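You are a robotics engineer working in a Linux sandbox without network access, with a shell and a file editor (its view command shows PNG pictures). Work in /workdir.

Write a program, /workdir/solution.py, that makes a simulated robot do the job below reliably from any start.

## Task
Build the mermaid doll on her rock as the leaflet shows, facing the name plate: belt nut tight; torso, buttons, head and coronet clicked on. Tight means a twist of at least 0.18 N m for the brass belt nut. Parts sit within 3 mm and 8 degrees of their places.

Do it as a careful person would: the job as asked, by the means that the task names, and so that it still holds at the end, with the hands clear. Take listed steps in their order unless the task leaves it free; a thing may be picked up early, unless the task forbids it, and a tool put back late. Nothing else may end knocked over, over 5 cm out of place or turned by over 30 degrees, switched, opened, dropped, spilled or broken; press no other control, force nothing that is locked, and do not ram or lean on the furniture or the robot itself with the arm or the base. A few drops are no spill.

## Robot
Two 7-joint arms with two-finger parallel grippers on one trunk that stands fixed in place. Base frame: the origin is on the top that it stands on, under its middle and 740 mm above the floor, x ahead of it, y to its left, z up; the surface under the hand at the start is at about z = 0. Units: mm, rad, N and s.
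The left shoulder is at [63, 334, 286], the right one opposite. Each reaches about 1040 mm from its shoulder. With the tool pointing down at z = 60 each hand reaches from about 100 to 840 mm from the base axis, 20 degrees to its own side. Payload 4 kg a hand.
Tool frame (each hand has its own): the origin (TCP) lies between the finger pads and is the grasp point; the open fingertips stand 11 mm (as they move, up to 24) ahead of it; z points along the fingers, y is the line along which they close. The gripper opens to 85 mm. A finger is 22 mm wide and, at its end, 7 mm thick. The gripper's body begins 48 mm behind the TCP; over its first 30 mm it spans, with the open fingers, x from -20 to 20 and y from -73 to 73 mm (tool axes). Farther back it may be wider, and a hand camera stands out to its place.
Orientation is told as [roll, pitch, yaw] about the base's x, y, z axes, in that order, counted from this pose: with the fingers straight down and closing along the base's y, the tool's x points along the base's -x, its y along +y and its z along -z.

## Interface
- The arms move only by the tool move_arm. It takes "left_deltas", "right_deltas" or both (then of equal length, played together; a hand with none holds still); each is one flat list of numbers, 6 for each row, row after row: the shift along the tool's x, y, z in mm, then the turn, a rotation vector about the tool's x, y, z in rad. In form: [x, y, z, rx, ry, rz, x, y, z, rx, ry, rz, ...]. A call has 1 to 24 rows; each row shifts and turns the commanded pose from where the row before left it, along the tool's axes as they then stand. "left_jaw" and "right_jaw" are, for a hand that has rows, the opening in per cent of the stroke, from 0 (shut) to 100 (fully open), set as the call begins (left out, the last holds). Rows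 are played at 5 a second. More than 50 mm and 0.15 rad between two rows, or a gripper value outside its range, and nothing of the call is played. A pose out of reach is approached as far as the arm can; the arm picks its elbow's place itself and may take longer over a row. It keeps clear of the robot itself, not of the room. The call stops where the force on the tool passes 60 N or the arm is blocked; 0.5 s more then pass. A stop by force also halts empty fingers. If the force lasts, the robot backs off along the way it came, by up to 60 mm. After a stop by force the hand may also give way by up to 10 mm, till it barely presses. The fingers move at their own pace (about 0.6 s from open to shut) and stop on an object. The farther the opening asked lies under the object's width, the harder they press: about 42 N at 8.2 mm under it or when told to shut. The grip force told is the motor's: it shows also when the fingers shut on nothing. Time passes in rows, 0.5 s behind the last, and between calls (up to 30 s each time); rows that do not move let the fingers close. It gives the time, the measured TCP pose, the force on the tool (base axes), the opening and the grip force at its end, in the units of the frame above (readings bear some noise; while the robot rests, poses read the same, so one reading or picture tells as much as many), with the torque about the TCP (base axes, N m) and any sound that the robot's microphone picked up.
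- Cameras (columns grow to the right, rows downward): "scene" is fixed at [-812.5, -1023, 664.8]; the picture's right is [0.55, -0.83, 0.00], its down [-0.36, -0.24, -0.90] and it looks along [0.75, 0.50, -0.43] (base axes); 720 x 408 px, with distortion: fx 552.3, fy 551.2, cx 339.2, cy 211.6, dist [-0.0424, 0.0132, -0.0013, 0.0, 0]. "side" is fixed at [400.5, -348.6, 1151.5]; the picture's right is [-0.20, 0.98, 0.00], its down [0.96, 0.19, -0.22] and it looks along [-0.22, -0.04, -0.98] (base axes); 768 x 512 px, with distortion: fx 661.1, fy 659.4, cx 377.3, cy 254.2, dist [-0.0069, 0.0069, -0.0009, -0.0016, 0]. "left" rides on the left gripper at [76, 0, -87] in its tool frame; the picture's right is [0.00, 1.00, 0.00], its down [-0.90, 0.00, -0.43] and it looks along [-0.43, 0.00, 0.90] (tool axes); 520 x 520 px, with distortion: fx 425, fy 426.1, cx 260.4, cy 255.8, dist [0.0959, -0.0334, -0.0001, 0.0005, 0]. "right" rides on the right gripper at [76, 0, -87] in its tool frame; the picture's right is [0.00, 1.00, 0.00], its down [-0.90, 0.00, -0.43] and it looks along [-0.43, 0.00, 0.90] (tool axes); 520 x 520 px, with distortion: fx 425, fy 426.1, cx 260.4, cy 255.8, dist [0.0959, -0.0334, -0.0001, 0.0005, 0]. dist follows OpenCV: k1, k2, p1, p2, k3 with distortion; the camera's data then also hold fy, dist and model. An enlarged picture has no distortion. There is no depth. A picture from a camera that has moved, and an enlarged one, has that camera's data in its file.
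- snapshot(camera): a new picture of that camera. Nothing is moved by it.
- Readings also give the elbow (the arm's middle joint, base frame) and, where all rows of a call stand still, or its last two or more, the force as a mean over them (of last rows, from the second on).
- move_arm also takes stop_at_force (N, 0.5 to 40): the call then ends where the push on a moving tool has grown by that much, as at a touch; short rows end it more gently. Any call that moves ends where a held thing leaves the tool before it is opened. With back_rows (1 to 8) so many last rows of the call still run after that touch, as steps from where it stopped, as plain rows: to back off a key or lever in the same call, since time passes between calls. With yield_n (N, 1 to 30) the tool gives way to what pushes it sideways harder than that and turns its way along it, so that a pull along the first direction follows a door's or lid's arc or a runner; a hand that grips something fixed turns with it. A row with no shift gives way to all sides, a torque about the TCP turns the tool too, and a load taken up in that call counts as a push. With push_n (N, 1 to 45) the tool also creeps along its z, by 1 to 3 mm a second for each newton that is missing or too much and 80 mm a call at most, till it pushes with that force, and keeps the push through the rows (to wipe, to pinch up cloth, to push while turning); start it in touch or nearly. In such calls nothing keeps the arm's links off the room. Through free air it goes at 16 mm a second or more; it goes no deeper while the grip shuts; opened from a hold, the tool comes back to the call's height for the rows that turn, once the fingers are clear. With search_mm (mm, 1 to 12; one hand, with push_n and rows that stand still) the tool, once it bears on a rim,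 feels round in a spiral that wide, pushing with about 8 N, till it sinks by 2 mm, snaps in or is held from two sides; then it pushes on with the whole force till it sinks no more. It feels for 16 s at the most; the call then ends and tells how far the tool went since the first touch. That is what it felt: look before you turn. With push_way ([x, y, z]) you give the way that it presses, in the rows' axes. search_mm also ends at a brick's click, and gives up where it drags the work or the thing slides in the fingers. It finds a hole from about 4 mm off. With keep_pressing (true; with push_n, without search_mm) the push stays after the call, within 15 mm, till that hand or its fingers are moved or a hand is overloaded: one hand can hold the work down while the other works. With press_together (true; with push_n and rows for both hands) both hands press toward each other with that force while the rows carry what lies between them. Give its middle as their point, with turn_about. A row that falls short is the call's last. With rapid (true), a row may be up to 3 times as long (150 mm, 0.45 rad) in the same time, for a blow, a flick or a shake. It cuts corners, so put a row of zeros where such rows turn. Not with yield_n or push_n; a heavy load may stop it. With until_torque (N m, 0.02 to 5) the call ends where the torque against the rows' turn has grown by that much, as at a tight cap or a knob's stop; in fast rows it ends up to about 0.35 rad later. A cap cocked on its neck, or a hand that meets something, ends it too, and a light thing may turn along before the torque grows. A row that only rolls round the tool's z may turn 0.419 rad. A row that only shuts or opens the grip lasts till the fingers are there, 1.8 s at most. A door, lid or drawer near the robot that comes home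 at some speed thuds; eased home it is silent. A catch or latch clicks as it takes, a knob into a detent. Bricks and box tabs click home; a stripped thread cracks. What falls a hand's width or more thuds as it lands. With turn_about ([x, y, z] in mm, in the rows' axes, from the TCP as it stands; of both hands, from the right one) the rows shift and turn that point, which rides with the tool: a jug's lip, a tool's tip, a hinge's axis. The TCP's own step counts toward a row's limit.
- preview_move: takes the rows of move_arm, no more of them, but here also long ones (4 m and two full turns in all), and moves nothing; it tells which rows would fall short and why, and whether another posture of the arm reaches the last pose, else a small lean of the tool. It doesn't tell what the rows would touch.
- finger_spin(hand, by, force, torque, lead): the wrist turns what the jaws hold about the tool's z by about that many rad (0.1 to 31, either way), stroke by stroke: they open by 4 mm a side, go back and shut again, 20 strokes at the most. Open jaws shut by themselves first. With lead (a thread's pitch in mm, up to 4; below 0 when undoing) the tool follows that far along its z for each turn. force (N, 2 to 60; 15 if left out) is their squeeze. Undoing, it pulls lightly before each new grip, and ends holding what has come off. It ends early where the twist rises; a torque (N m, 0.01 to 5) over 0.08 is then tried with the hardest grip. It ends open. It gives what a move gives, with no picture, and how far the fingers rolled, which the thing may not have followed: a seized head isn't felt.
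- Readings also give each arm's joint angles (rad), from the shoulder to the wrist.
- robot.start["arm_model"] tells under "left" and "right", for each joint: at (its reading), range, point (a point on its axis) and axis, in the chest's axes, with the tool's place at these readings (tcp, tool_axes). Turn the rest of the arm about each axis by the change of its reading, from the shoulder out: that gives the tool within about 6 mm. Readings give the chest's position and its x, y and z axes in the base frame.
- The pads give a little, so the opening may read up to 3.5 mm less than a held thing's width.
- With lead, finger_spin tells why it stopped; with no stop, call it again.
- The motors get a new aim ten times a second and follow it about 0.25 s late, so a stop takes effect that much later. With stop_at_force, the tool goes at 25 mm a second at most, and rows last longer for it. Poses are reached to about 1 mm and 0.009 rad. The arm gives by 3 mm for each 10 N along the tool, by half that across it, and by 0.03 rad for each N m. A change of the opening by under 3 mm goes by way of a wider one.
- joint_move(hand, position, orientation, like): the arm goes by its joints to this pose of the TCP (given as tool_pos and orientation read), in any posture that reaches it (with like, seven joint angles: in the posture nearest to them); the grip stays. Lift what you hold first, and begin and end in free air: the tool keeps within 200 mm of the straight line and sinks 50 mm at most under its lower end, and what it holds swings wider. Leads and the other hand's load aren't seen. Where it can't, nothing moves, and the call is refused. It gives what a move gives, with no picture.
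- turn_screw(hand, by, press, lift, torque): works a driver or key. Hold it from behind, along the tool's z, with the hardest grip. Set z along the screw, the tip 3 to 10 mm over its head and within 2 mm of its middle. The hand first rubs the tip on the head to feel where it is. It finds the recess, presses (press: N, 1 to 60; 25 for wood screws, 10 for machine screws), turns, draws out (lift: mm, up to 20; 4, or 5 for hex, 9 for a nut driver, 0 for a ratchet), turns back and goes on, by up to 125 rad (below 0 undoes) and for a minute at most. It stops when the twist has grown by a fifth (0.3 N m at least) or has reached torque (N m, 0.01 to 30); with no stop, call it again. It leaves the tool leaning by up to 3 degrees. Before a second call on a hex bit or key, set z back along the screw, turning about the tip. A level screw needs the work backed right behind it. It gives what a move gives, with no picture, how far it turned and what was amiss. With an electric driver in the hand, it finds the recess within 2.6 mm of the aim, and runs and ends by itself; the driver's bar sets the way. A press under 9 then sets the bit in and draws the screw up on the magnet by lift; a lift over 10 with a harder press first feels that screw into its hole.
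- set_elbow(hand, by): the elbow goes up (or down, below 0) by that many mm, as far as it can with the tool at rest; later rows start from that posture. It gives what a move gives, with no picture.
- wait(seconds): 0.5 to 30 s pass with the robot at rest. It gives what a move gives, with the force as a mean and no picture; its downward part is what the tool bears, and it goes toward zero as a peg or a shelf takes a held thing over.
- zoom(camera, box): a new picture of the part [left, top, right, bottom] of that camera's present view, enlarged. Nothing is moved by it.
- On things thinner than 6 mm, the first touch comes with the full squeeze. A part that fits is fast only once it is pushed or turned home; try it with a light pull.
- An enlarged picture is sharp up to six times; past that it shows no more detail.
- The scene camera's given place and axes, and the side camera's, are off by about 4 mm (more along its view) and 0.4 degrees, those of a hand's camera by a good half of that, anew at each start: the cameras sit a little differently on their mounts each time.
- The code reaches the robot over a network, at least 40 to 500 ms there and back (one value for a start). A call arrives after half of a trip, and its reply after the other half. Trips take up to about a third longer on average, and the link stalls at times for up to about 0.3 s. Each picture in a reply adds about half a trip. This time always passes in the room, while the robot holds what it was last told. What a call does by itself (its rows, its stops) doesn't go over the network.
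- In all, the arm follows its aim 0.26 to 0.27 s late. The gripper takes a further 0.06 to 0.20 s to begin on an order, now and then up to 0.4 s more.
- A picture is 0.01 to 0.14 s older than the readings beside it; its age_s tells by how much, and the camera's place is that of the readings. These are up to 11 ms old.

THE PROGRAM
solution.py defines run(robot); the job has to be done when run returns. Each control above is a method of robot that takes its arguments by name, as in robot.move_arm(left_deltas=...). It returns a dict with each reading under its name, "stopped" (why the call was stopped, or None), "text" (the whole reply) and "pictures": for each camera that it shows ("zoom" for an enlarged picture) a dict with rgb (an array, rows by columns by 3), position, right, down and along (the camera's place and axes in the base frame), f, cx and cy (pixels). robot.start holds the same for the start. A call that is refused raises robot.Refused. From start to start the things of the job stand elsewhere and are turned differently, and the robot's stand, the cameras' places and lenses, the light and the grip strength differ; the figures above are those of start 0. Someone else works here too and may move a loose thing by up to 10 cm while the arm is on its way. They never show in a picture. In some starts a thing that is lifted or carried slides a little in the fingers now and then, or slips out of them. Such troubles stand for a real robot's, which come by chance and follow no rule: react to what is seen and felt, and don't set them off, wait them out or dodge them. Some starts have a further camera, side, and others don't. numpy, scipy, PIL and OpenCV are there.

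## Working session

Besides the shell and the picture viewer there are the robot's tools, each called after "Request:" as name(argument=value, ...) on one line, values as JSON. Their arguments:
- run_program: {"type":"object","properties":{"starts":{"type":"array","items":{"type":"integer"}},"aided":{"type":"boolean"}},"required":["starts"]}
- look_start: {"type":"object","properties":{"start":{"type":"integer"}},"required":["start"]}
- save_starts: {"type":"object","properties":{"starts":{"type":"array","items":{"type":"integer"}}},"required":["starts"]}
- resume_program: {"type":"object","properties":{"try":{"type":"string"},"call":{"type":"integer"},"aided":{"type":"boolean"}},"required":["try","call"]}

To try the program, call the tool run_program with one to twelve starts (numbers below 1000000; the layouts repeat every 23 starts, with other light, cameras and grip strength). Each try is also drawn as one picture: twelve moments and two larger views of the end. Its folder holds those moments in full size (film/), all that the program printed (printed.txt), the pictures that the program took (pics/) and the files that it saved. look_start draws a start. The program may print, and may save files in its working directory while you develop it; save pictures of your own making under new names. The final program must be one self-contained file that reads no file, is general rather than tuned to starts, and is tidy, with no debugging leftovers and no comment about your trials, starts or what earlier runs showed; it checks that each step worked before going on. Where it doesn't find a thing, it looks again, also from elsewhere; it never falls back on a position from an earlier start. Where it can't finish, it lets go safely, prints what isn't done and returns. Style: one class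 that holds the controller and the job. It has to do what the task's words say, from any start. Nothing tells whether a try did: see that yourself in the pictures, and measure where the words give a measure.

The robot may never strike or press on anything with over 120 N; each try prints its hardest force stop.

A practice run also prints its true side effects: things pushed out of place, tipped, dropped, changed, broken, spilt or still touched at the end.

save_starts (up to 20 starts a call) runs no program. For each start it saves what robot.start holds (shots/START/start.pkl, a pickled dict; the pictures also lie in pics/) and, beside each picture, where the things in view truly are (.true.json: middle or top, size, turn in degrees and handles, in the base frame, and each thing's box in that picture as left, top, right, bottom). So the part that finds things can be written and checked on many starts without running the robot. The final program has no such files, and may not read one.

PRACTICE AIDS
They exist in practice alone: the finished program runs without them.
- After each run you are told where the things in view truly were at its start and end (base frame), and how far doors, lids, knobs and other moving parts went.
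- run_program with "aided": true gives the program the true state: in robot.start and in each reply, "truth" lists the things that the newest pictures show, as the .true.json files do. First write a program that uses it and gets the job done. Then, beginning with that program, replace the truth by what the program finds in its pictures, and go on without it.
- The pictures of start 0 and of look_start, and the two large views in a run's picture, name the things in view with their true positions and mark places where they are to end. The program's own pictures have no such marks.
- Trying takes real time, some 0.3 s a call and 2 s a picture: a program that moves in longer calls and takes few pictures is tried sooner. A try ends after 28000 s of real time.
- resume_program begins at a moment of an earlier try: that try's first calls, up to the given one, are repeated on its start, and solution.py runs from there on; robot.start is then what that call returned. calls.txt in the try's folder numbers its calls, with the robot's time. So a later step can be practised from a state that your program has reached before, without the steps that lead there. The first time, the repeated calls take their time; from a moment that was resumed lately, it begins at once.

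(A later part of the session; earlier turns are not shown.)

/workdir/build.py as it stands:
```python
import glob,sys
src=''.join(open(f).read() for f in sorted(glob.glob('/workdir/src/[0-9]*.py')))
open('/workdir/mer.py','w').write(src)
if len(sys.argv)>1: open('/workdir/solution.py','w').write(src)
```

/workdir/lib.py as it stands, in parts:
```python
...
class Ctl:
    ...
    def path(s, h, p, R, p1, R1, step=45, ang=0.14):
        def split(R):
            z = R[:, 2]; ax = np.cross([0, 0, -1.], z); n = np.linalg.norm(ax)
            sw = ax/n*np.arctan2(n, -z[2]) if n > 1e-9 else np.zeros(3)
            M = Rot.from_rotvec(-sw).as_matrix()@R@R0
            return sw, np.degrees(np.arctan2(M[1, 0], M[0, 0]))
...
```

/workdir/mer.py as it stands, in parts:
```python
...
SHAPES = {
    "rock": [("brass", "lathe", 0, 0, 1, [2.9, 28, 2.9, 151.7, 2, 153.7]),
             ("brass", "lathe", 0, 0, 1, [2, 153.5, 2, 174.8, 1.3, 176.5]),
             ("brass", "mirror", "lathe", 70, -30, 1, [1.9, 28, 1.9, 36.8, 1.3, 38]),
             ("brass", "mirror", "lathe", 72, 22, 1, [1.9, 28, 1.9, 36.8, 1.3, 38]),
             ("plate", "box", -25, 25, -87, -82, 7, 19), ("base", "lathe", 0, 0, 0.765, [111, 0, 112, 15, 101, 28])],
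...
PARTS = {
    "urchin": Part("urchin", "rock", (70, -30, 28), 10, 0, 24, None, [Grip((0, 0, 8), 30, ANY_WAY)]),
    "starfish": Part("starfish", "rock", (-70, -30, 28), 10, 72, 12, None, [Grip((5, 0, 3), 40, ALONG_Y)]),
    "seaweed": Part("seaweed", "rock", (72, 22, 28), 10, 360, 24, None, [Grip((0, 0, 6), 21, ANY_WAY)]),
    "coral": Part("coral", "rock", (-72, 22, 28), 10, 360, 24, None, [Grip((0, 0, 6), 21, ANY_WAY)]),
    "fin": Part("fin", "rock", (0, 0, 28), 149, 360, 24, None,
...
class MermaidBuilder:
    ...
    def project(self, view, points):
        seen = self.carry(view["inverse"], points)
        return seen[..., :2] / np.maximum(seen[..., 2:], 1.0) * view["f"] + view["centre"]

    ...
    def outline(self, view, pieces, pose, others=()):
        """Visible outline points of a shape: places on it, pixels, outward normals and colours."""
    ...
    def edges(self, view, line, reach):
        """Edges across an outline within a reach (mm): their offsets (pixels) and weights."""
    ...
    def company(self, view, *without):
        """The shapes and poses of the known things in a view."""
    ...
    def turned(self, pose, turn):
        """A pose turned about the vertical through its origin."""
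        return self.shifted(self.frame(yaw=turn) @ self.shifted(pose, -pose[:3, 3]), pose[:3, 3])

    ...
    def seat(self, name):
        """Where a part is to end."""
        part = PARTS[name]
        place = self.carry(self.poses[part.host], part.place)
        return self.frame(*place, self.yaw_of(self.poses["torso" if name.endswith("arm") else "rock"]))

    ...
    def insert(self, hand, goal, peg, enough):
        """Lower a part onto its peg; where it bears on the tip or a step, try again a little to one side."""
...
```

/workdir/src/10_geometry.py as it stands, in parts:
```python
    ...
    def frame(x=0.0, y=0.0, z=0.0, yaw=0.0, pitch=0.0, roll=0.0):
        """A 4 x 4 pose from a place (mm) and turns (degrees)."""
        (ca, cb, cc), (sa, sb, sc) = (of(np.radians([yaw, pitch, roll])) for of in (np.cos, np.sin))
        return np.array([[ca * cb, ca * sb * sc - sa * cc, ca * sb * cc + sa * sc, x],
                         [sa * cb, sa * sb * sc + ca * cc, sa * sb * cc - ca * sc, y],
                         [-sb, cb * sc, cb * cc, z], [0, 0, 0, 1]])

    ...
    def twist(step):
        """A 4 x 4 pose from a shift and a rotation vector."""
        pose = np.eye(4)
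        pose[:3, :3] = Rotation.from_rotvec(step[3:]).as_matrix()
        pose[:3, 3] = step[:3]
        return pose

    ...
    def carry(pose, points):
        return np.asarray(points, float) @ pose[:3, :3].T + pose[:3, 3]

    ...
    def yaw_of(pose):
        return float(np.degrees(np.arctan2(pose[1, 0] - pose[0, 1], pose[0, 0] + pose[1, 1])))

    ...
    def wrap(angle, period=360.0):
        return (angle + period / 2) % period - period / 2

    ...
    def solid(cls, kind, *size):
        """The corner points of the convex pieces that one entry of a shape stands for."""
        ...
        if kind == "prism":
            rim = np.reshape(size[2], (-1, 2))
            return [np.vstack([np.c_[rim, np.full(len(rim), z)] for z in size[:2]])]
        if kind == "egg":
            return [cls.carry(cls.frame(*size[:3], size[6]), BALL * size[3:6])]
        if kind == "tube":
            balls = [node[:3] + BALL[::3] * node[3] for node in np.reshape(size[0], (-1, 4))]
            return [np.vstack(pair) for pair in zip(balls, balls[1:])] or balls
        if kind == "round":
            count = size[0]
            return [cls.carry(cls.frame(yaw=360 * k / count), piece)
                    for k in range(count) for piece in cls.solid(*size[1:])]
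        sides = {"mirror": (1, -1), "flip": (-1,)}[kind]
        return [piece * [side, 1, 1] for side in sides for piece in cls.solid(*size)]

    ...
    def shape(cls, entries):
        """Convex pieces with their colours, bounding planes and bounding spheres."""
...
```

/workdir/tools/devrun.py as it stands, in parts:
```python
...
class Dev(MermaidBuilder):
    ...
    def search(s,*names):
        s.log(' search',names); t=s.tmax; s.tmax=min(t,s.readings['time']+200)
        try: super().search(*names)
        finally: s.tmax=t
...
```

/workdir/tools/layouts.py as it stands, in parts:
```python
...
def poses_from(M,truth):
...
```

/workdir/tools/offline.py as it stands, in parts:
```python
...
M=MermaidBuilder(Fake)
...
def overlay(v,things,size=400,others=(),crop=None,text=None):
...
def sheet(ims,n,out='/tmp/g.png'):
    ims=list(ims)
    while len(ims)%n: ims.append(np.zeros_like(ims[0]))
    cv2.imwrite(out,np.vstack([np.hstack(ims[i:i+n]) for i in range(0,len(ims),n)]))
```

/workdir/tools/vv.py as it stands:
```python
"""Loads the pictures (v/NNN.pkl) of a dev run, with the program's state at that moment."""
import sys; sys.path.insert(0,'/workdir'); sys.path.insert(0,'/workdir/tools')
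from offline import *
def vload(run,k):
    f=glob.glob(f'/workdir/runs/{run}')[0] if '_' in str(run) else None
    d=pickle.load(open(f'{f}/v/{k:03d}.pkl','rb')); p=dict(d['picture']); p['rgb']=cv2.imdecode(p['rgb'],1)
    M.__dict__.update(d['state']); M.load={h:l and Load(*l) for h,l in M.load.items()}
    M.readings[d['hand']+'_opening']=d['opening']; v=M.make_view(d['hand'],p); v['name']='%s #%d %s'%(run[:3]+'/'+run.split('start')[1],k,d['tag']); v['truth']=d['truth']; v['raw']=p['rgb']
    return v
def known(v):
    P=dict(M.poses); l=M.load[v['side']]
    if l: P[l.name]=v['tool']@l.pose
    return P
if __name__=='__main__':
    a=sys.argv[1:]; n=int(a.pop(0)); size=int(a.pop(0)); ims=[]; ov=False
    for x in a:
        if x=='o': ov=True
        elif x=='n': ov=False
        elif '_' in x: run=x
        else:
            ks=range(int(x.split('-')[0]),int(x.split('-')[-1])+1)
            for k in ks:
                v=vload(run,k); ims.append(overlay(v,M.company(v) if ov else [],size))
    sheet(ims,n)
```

View /tmp/g.png

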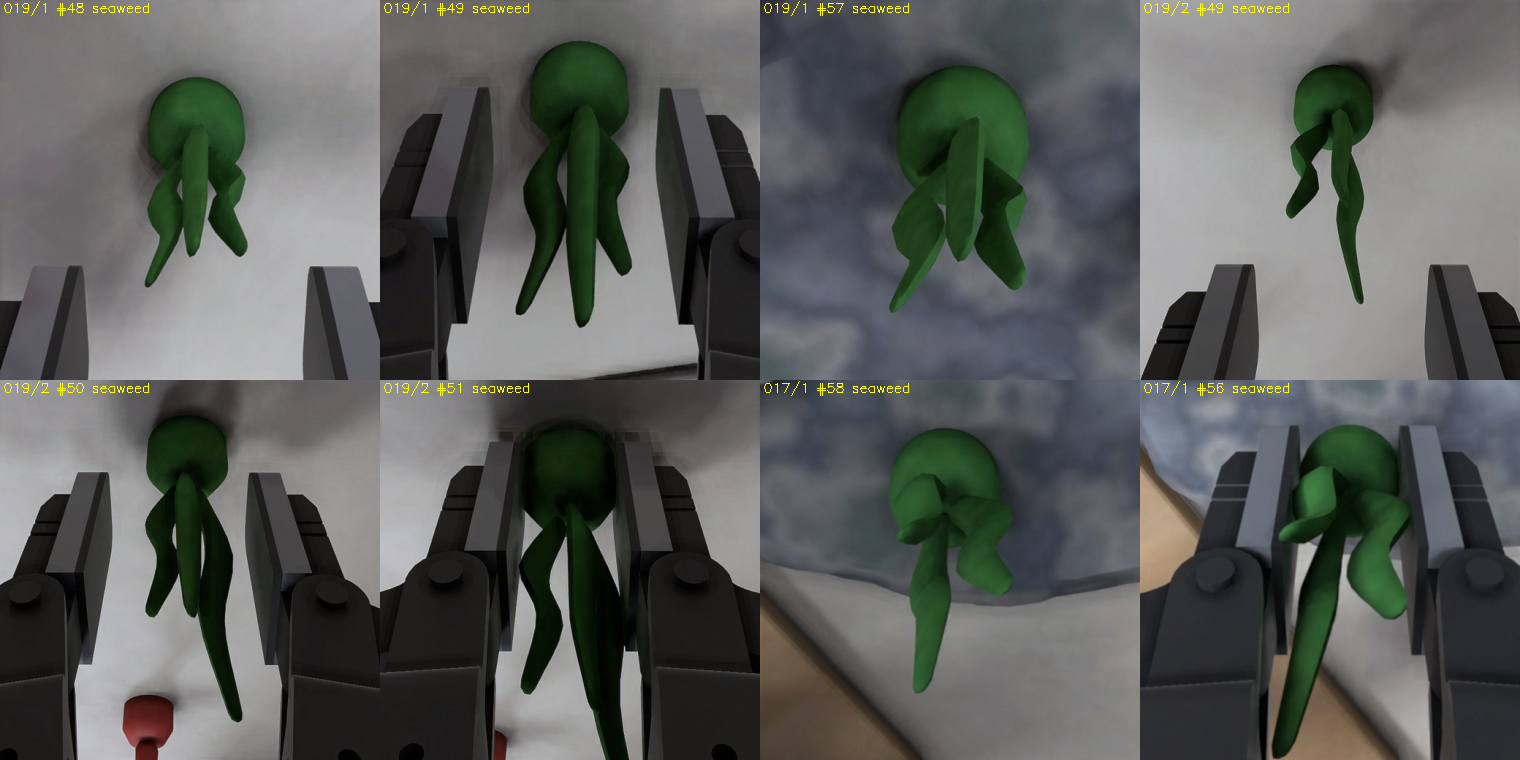

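```bash
cd /workdir; python3 - <<'E'
p='src/10_geometry.py'; s=open(p).read()
s=s.replace('''        if kind == "round":''','''        if kind == "blade":
            turn = np.linspace(0, 2 * np.pi, 12, endpoint=False)
            rings = [cls.carry(cls.frame(yaw=size[0]), np.c_[x + a * np.cos(turn), y + b * np.sin(turn), z + 0 * turn])
                     for x, y, z, a, b in np.reshape(size[1], (-1, 5))]
            return [np.vstack(pair) for pair in zip(rings, rings[1:])]
        if kind == "round":''')
open(p,'w').write(s)
E
python3 build.py; cat > tools/refit.py <<'E'
"""Refits a part's model to the close-ups of dev runs. Floats in the entries are free, ints are fixed."""
import sys; sys.path.insert(0,'/workdir/tools')
from vv import *
import re
def getp(e): return [x for a in e for x in getp(a)] if isinstance(e,(list,tuple)) else [e] if isinstance(e,float) else []
def setp(e,it): return type(e)(setp(a,it) for a in e) if isinstance(e,(list,tuple)) else float(next(it)) if isinstance(e,float) else e
def gather(name,runs='*',least=0.33):
    """Views of a standing part: (view, pose, others, whether the yaw is the true one)."""
    out=[]; per=PARTS[name].period if name in PARTS else 360
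    for f in sorted(glob.glob(f'/workdir/runs/{runs}_start*/log.txt')):
        run=f.split('/')[-2]
        if not os.path.isdir(f'/workdir/runs/{run}/v'): continue
        for l in open(f):
            m=re.search(r'examine #(\d+) \w %s ([\d.]+) \[(.*?)\] (\S+)'%name,l); i=re.search(r'INSPECT #(\d+) %s ([\d.]+) height (\S+) lean (\S+) turn (\S+)'%name,l)
            if m and float(m[2])>least: v=vload(run,int(m[1])); T=M.frame(*map(float,m[3].split()),float(m[4]))
            elif i and abs(float(i[3]))<2: v=vload(run,int(i[1])); T=M.turned(M.seat(name),float(i[5]))
            else: continue
            P=poses_from(M,v['truth'] or []); true=name in P and bool(per)
            if true: T=M.turned(T,M.wrap(M.yaw_of(P[name])-M.yaw_of(T),per))
            out.append((v,T,M.company(v,name),true))
    return out
def refit(data,ent,spans=(3,2,1.5,1,1,0.8,0.8),sig=2.0,free=(0.5,0.5,0.15,0.1,0.1,0.4)):
    p0=np.array(getp(ent)); n=len(p0); nv=len(data); x=np.zeros(n+6*nv); R=np.repeat([1,np.pi/180],3)
    sp=np.r_[np.broadcast_to(sig,n),np.concatenate([np.r_[free[:5],free[5] if d[3] else 3]*R for d in data])]
    def pts(p): return [q for c,*e in setp(ent,iter(p0+p)) for q in M.solid(*e)]
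    for span in spans:
        sh=M.shape(setp(ent,iter(p0+x[:n]))); P=pts(x[:n]); off=np.cumsum([0]+[len(p) for p in P]); P=np.vstack(P)
        dP=np.array([(np.vstack(pts(x[:n]+e*0.01))-P)/0.01 for e in np.eye(n)]); rows=[];O=[];Wt=[];K=[]
        for k,(v,T0,others,_) in enumerate(data):
            T=T0@M.twist(x[n+6*k:n+6*k+6]); L=M.outline(v,sh,T,others)
            if len(L['points'])<4: continue
            wh,w=M.edges(v,L,span); src=L['source']; a=off[src[:,0].astype(int)]+src[:,1].astype(int); b=off[src[:,0].astype(int)]+src[:,2].astype(int); t=src[:,3:]
            seen=M.carry(v['inverse']@T,L['points']); pull=np.c_[L['normals'],-(L['normals']*seen[:,:2]).sum(1)/seen[:,2]]*v['f']/seen[:,2:]/L['scale']
            pl=pull@v['inverse'][:3,:3]@T[:3,:3]; J=np.zeros((len(a),len(x)),np.float32)
            J[:,:n]=((dP[:,a]*(1-t)+dP[:,b]*t)*pl).sum(-1).T; J[:,n+6*k:n+6*k+6]=np.c_[pl,np.cross(L['points'],pl)]
            rows.append(J);O.append(wh/L['scale']);Wt.append(w);K.append(np.full(len(a),k))
        J,O,Wt,K=map(np.concatenate,(rows,O,Wt,K)); st=np.zeros(len(x)); J=J.astype(float)
        for s in np.maximum(np.array([.6,.5,.4,.3,.25])*span,0.2):
            be=Wt*np.exp(-.5*((O-(J@st)[:,None])/s)**2); tot=be.sum(1); tr=tot/(tot+.25)/s**2/6; aim=(be*O).sum(1)/(tot+1e-9)
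            st=np.linalg.solve((J.T*tr)@J+np.diag(sp**-2.*np.r_[np.full(n,3),np.ones(6*nv)]),J.T@(tr*aim)-x/sp**2)
        x+=st
    sc=(Wt*np.exp(-.5*((O-(J@st)[:,None])/.3)**2)).max(1)
    print('scores',np.array([sc[K==k].mean()*100 for k in set(K)]).round())
    return setp(ent,iter((p0+x[:n]).round(1))),[d[1]@M.twist(x[n+6*k:n+6*k+6]) for k,d in enumerate(data)]
def look(data,ent,poses,size=300,n=5,top=15):
    sh=M.shape(ent); ims=[]
    for (v,_,others,_),T in list(zip(data,poses))[::max(1,-(-len(data)//top))]:
        px=M.project(v,M.carry(T,np.vstack([p['points'] for p in sh]))); ims.append(overlay(v,[(sh,T)],size,others,crop=((px.min(0)+px.max(0))/2,np.ptp(px,axis=0).max()*0.6)))
    sheet(ims,n)
E
cat > /tmp/r1.py <<'E'
import sys; sys.path.insert(0,'/workdir/tools')
from refit import *
D=gather('seaweed'); print(len(D))
ent=[("weed","lathe",0,0,1,[10.4,0,10.4,8.8,7.1,13.9])]
for turn,(c,kind,t) in zip((20,140,260),SHAPES['seaweed'][1:]):
    t=np.reshape(t,(-1,4)); t[:,:3]=M.carry(M.frame(yaw=-turn),t[:,:3]); zs=np.linspace(13,t[-1,2]+1.4,7)
    ent.append(("weed","blade",turn,[float(q) for z in zs for q in (np.interp(z,t[:,2],t[:,0]),np.interp(z,t[:,2],t[:,1]),z,np.interp(z,t[:,2],t[:,3]),np.interp(z,t[:,2],t[:,3]))]))
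for i in range(2): ent,T=refit(D,ent)
print(ent); look(D,ent,T); pickle.dump(ent,open('/tmp/weed.pkl','wb'))
E
python3 /tmp/r1.py
```

```text
16
scores [85. 87. 86. 76. 67. 59. 86. 85. 82. 72. 82. 85. 71. 62. 84. 76.]
scores [86. 87. 86. 75. 66. 59. 87. 85. 83. 71. 82. 85. 73. 61. 84. 76.]
[('weed', 'lathe', 0, 0, 1, [10.5, 0, 10.4, 8.9, 7.3, 14.0]), ('weed', 'blade', 20, [2.4, 0.3, 13.0, 1.6, 1.7, 4.7, 0.0, 22.4, 1.0, 2.3, 9.1, -1.4, 33.5, 3.3, 1.7, 5.9, 0.3, 40.8, 3.3, 2.9, 4.5, 0.2, 50.9, 2.2, 2.1, 6.4, -0.2, 58.9, 2.0, 1.8, 9.3, -0.5, 68.5, 1.0, 1.0]), ('weed', 'blade', 140, [2.0, -0.8, 13.0, 2.6, 2.6, 3.2, -0.2, 21.5, 2.4, 3.4, 8.2, 0.9, 28.1, 4.0, 2.6, 8.6, 1.1, 34.1, 2.7, 2.0, 4.3, -1.3, 42.1, 2.5, 2.2, 5.9, -0.9, 49.8, 1.3, 1.4, 9.0, -0.6, 56.9, 0.9, 0.8]), ('weed', 'blade', 260, [1.9, -0.7, 13.1, 1.8, 1.7, 5.0, -0.0, 18.3, 1.5, 3.0, 7.8, -0.4, 25.5, 2.2, 4.7, 7.9, -0.3, 28.3, 1.8, 4.6, 4.8, -0.1, 36.6, 1.6, 3.6, 6.8, -0.3, 42.3, 1.3, 2.8, 9.2, -0.3, 47.5, 0.8, 1.7])]
```

View /tmp/g.png

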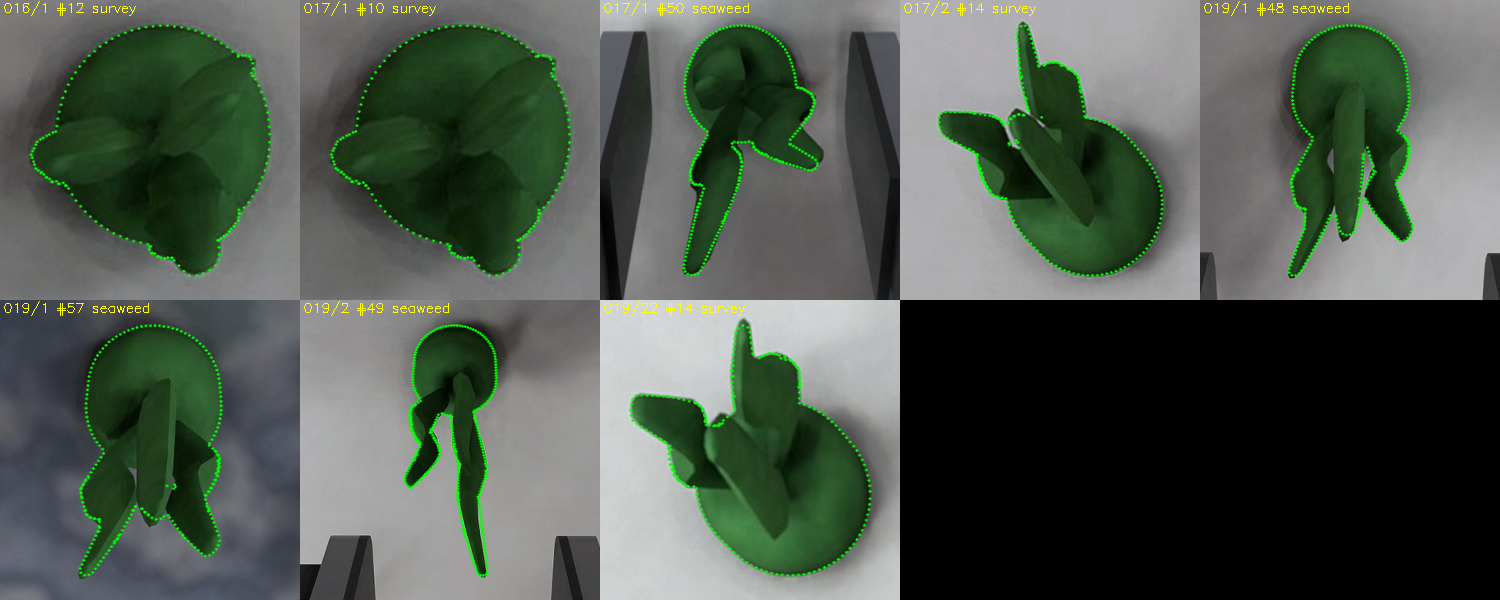

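```bash
cd /workdir; python3 - <<'E'
p='src/10_geometry.py'; s=open(p).read()
a=s.index('        if kind == "blade":'); b=s.index('        if kind == "round":')
s=s[:a]+'''        if kind == "blades":
            turn = np.linspace(0, 2 * np.pi, 12, endpoint=False)
            rings = np.array([[np.c_[out * np.cos(way) + a * np.cos(turn), out * np.sin(way) + b * np.sin(turn),
                                     foot + share / 100 * length + 0 * turn]
                               for share, out, a, b in np.reshape(size[1], (-1, 4))]
                              for way, foot, length in np.reshape(size[0], (-1, 3)) * [np.pi / 180, 1, 1]])
            return list(np.concatenate([rings[:, :-1], rings[:, 1:]], 2).reshape(-1, 24, 3))
'''+s[b:]
open(p,'w').write(s)
E
python3 build.py; cat > /tmp/r1.py <<'E'
import sys; sys.path.insert(0,'/workdir/tools')
from refit import *
D=gather('seaweed'); print(len(D))
ent=[("weed","lathe",0,0,1,[10.4,0,10.4,8.8,9.3,12.,7.1,13.9]),("weed","blades",[18.,13,56.,138.,13,45.,258.,13,35.],[0,2.,2.,1.5, 17.,4.5,3.2,1.5, 36.,8.3,4.5,1.8, 48.,7.5,4.4,1.8, 67.,4.5,3.3,1.5, 84.,6.5,2.5,1.3, 100,9.3,1.5,0.8])]
for i in range(3): ent,T=refit(D,ent)
print(ent); look(D,ent,T,top=16,n=6,size=250)
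for name in ('fin','coral','starfish','urchin'):
    D=gather(name); e=[tuple([float(x) if isinstance(x,(int,float)) and x else x for x in a] if isinstance(a,list) else a for a in en) for en in SHAPES[name]]
    if name=='fin': e=[e[0],("pink","egg",0,-16.6,5.8,10.4,11.,5.8,0),("pink","mirror","egg",20.8,-41.6,5.3,30.3,15.1,5.1,-60.)]
    refit(D[:24],e,spans=(0.8,),sig=0.001); e,T=refit(D[:24],e); print(name,len(D),e)
    if name=='fin': os.system('cp /tmp/g.png /tmp/g1.png'); look(D[:24],e,T,top=6,n=6,size=250)
cv2.imwrite('/tmp/g.png',np.vstack([cv2.imread('/tmp/g1.png'),cv2.imread('/tmp/g.png')]))
E
python3 /tmp/r1.py
```

```text
16
scores [81. 83. 82. 73. 75. 69. 83. 81. 79. 70. 79. 83. 74. 65. 82. 83.]
scores [82. 81. 84. 73. 76. 68. 81. 82. 79. 70. 79. 83. 74. 66. 83. 83.]
scores [82. 82. 83. 73. 75. 68. 82. 81. 79. 71. 80. 83. 74. 66. 83. 83.]
[('weed', 'lathe', 0, 0, 1, [10.5, 0, 10.5, 8.8, 8.8, 11.6, 7.2, 14.3]), ('weed', 'blades', [17.1, 13, 55.4, 136.6, 13, 43.2, 259.1, 13, 34.2], [0, 1.0, 1.3, 0.4, 20.1, 5.4, 3.5, 2.0, 37.2, 8.1, 4.6, 2.2, 46.6, 7.2, 4.6, 2.4, 67.8, 4.7, 3.8, 1.6, 84.3, 6.7, 2.9, 1.3, 100, 9.2, 1.7, 0.8])]
scores [46. 50. 46. 50. 46. 43. 43. 52. 51. 46. 47.]
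scores [52. 52. 51. 52. 52. 45. 45. 56. 53. 50. 52.]
fin 11 [('pink', 'lathe', 0, 0, 1, [10.9, 0, 12.7, 1.7, 13.1, 8.0, 10.3, 12.0]), ('pink', 'egg', 0, -16.8, 5.9, 10.7, 10.6, 5.7, 0), ('pink', 'mirror', 'egg', 21.0, -41.9, 5.4, 30.5, 15.1, 5.0, -60.1)]
scores [91. 87. 91. 87. 90. 82. 73. 84. 87. 91. 91.]
scores [93. 92. 93. 93. 93. 91. 84. 88. 93. 94. 93.]
coral 11 [('red', 'lathe', 0, 0, 1, [10.5, 0, 10.5, 8.9, 7.4, 13.9]), ('red', 'tube', [0, 0, 14.8, 4.8, 1.2, 0, 29.9, 4.0, 0, 0, 43.1, 3.4, -2.0, 0, 57.6, 2.9]), ('red', 'tube', [1.6, 0, 25.3, 2.6, 8.6, 0, 32.5, 2.6, 10.9, 0, 42.5, 2.1]), ('red', 'tube', [0.3, 0.4, 42.3, 2.8, 4.7, 7.2, 49.5, 2.6, 5.9, 9.3, 59.8, 2.1]), ('red', 'tube', [-1.2, 1.1, 31.2, 2.7, -4.4, 7.2, 37.4, 2.8, -5.6, 9.4, 47.8, 2.1]), ('red', 'tube', [-0.5, -1.6, 37.7, 3.6, -4.2, -7.1, 42.3, 2.5, -5.4, -9.6, 52.7, 2.1])]
scores [80. 82. 77. 71. 72. 70. 70. 69. 68. 48. 81. 80. 71. 72. 64. 69. 66. 85. 81. 79. 79. 82. 83. 75.]
scores [83. 83. 82. 73. 75. 71. 71. 71. 69. 87. 82. 82. 74. 76. 66. 72. 67. 87. 83. 80. 81. 86. 84. 77.]
starfish 65 [('orange', 'lathe', 0, 0, 1, [9.0, 0, 9.2, 4.6, 8.9, 9.1, 6.1, 14.1]), ('orange', 'round', 5, 'tube', [9.1, 0, 6.1, 5.3, 18.6, 0, 3.1, 2.5])]
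scores [37. 51. 61. 86. 36. 45. 53. 27. 55. 60. 87. 37. 43. 41. 83. 39. 40. 48. 76. 34. 44. 48. 83.]
scores [39. 50. 57. 87. 39. 44. 48. 35. 54. 57. 86. 39. 42. 37. 80. 43. 42. 41. 76. 36. 45. 46. 83.]
urchin 23 [('white', 'lathe', 0, 0, 1, [9.8, 0, 14.7, 5.1, 14.9, 9.5, 13.3, 14.9, 9.3, 18.1, 4.0, 19.0])]
```

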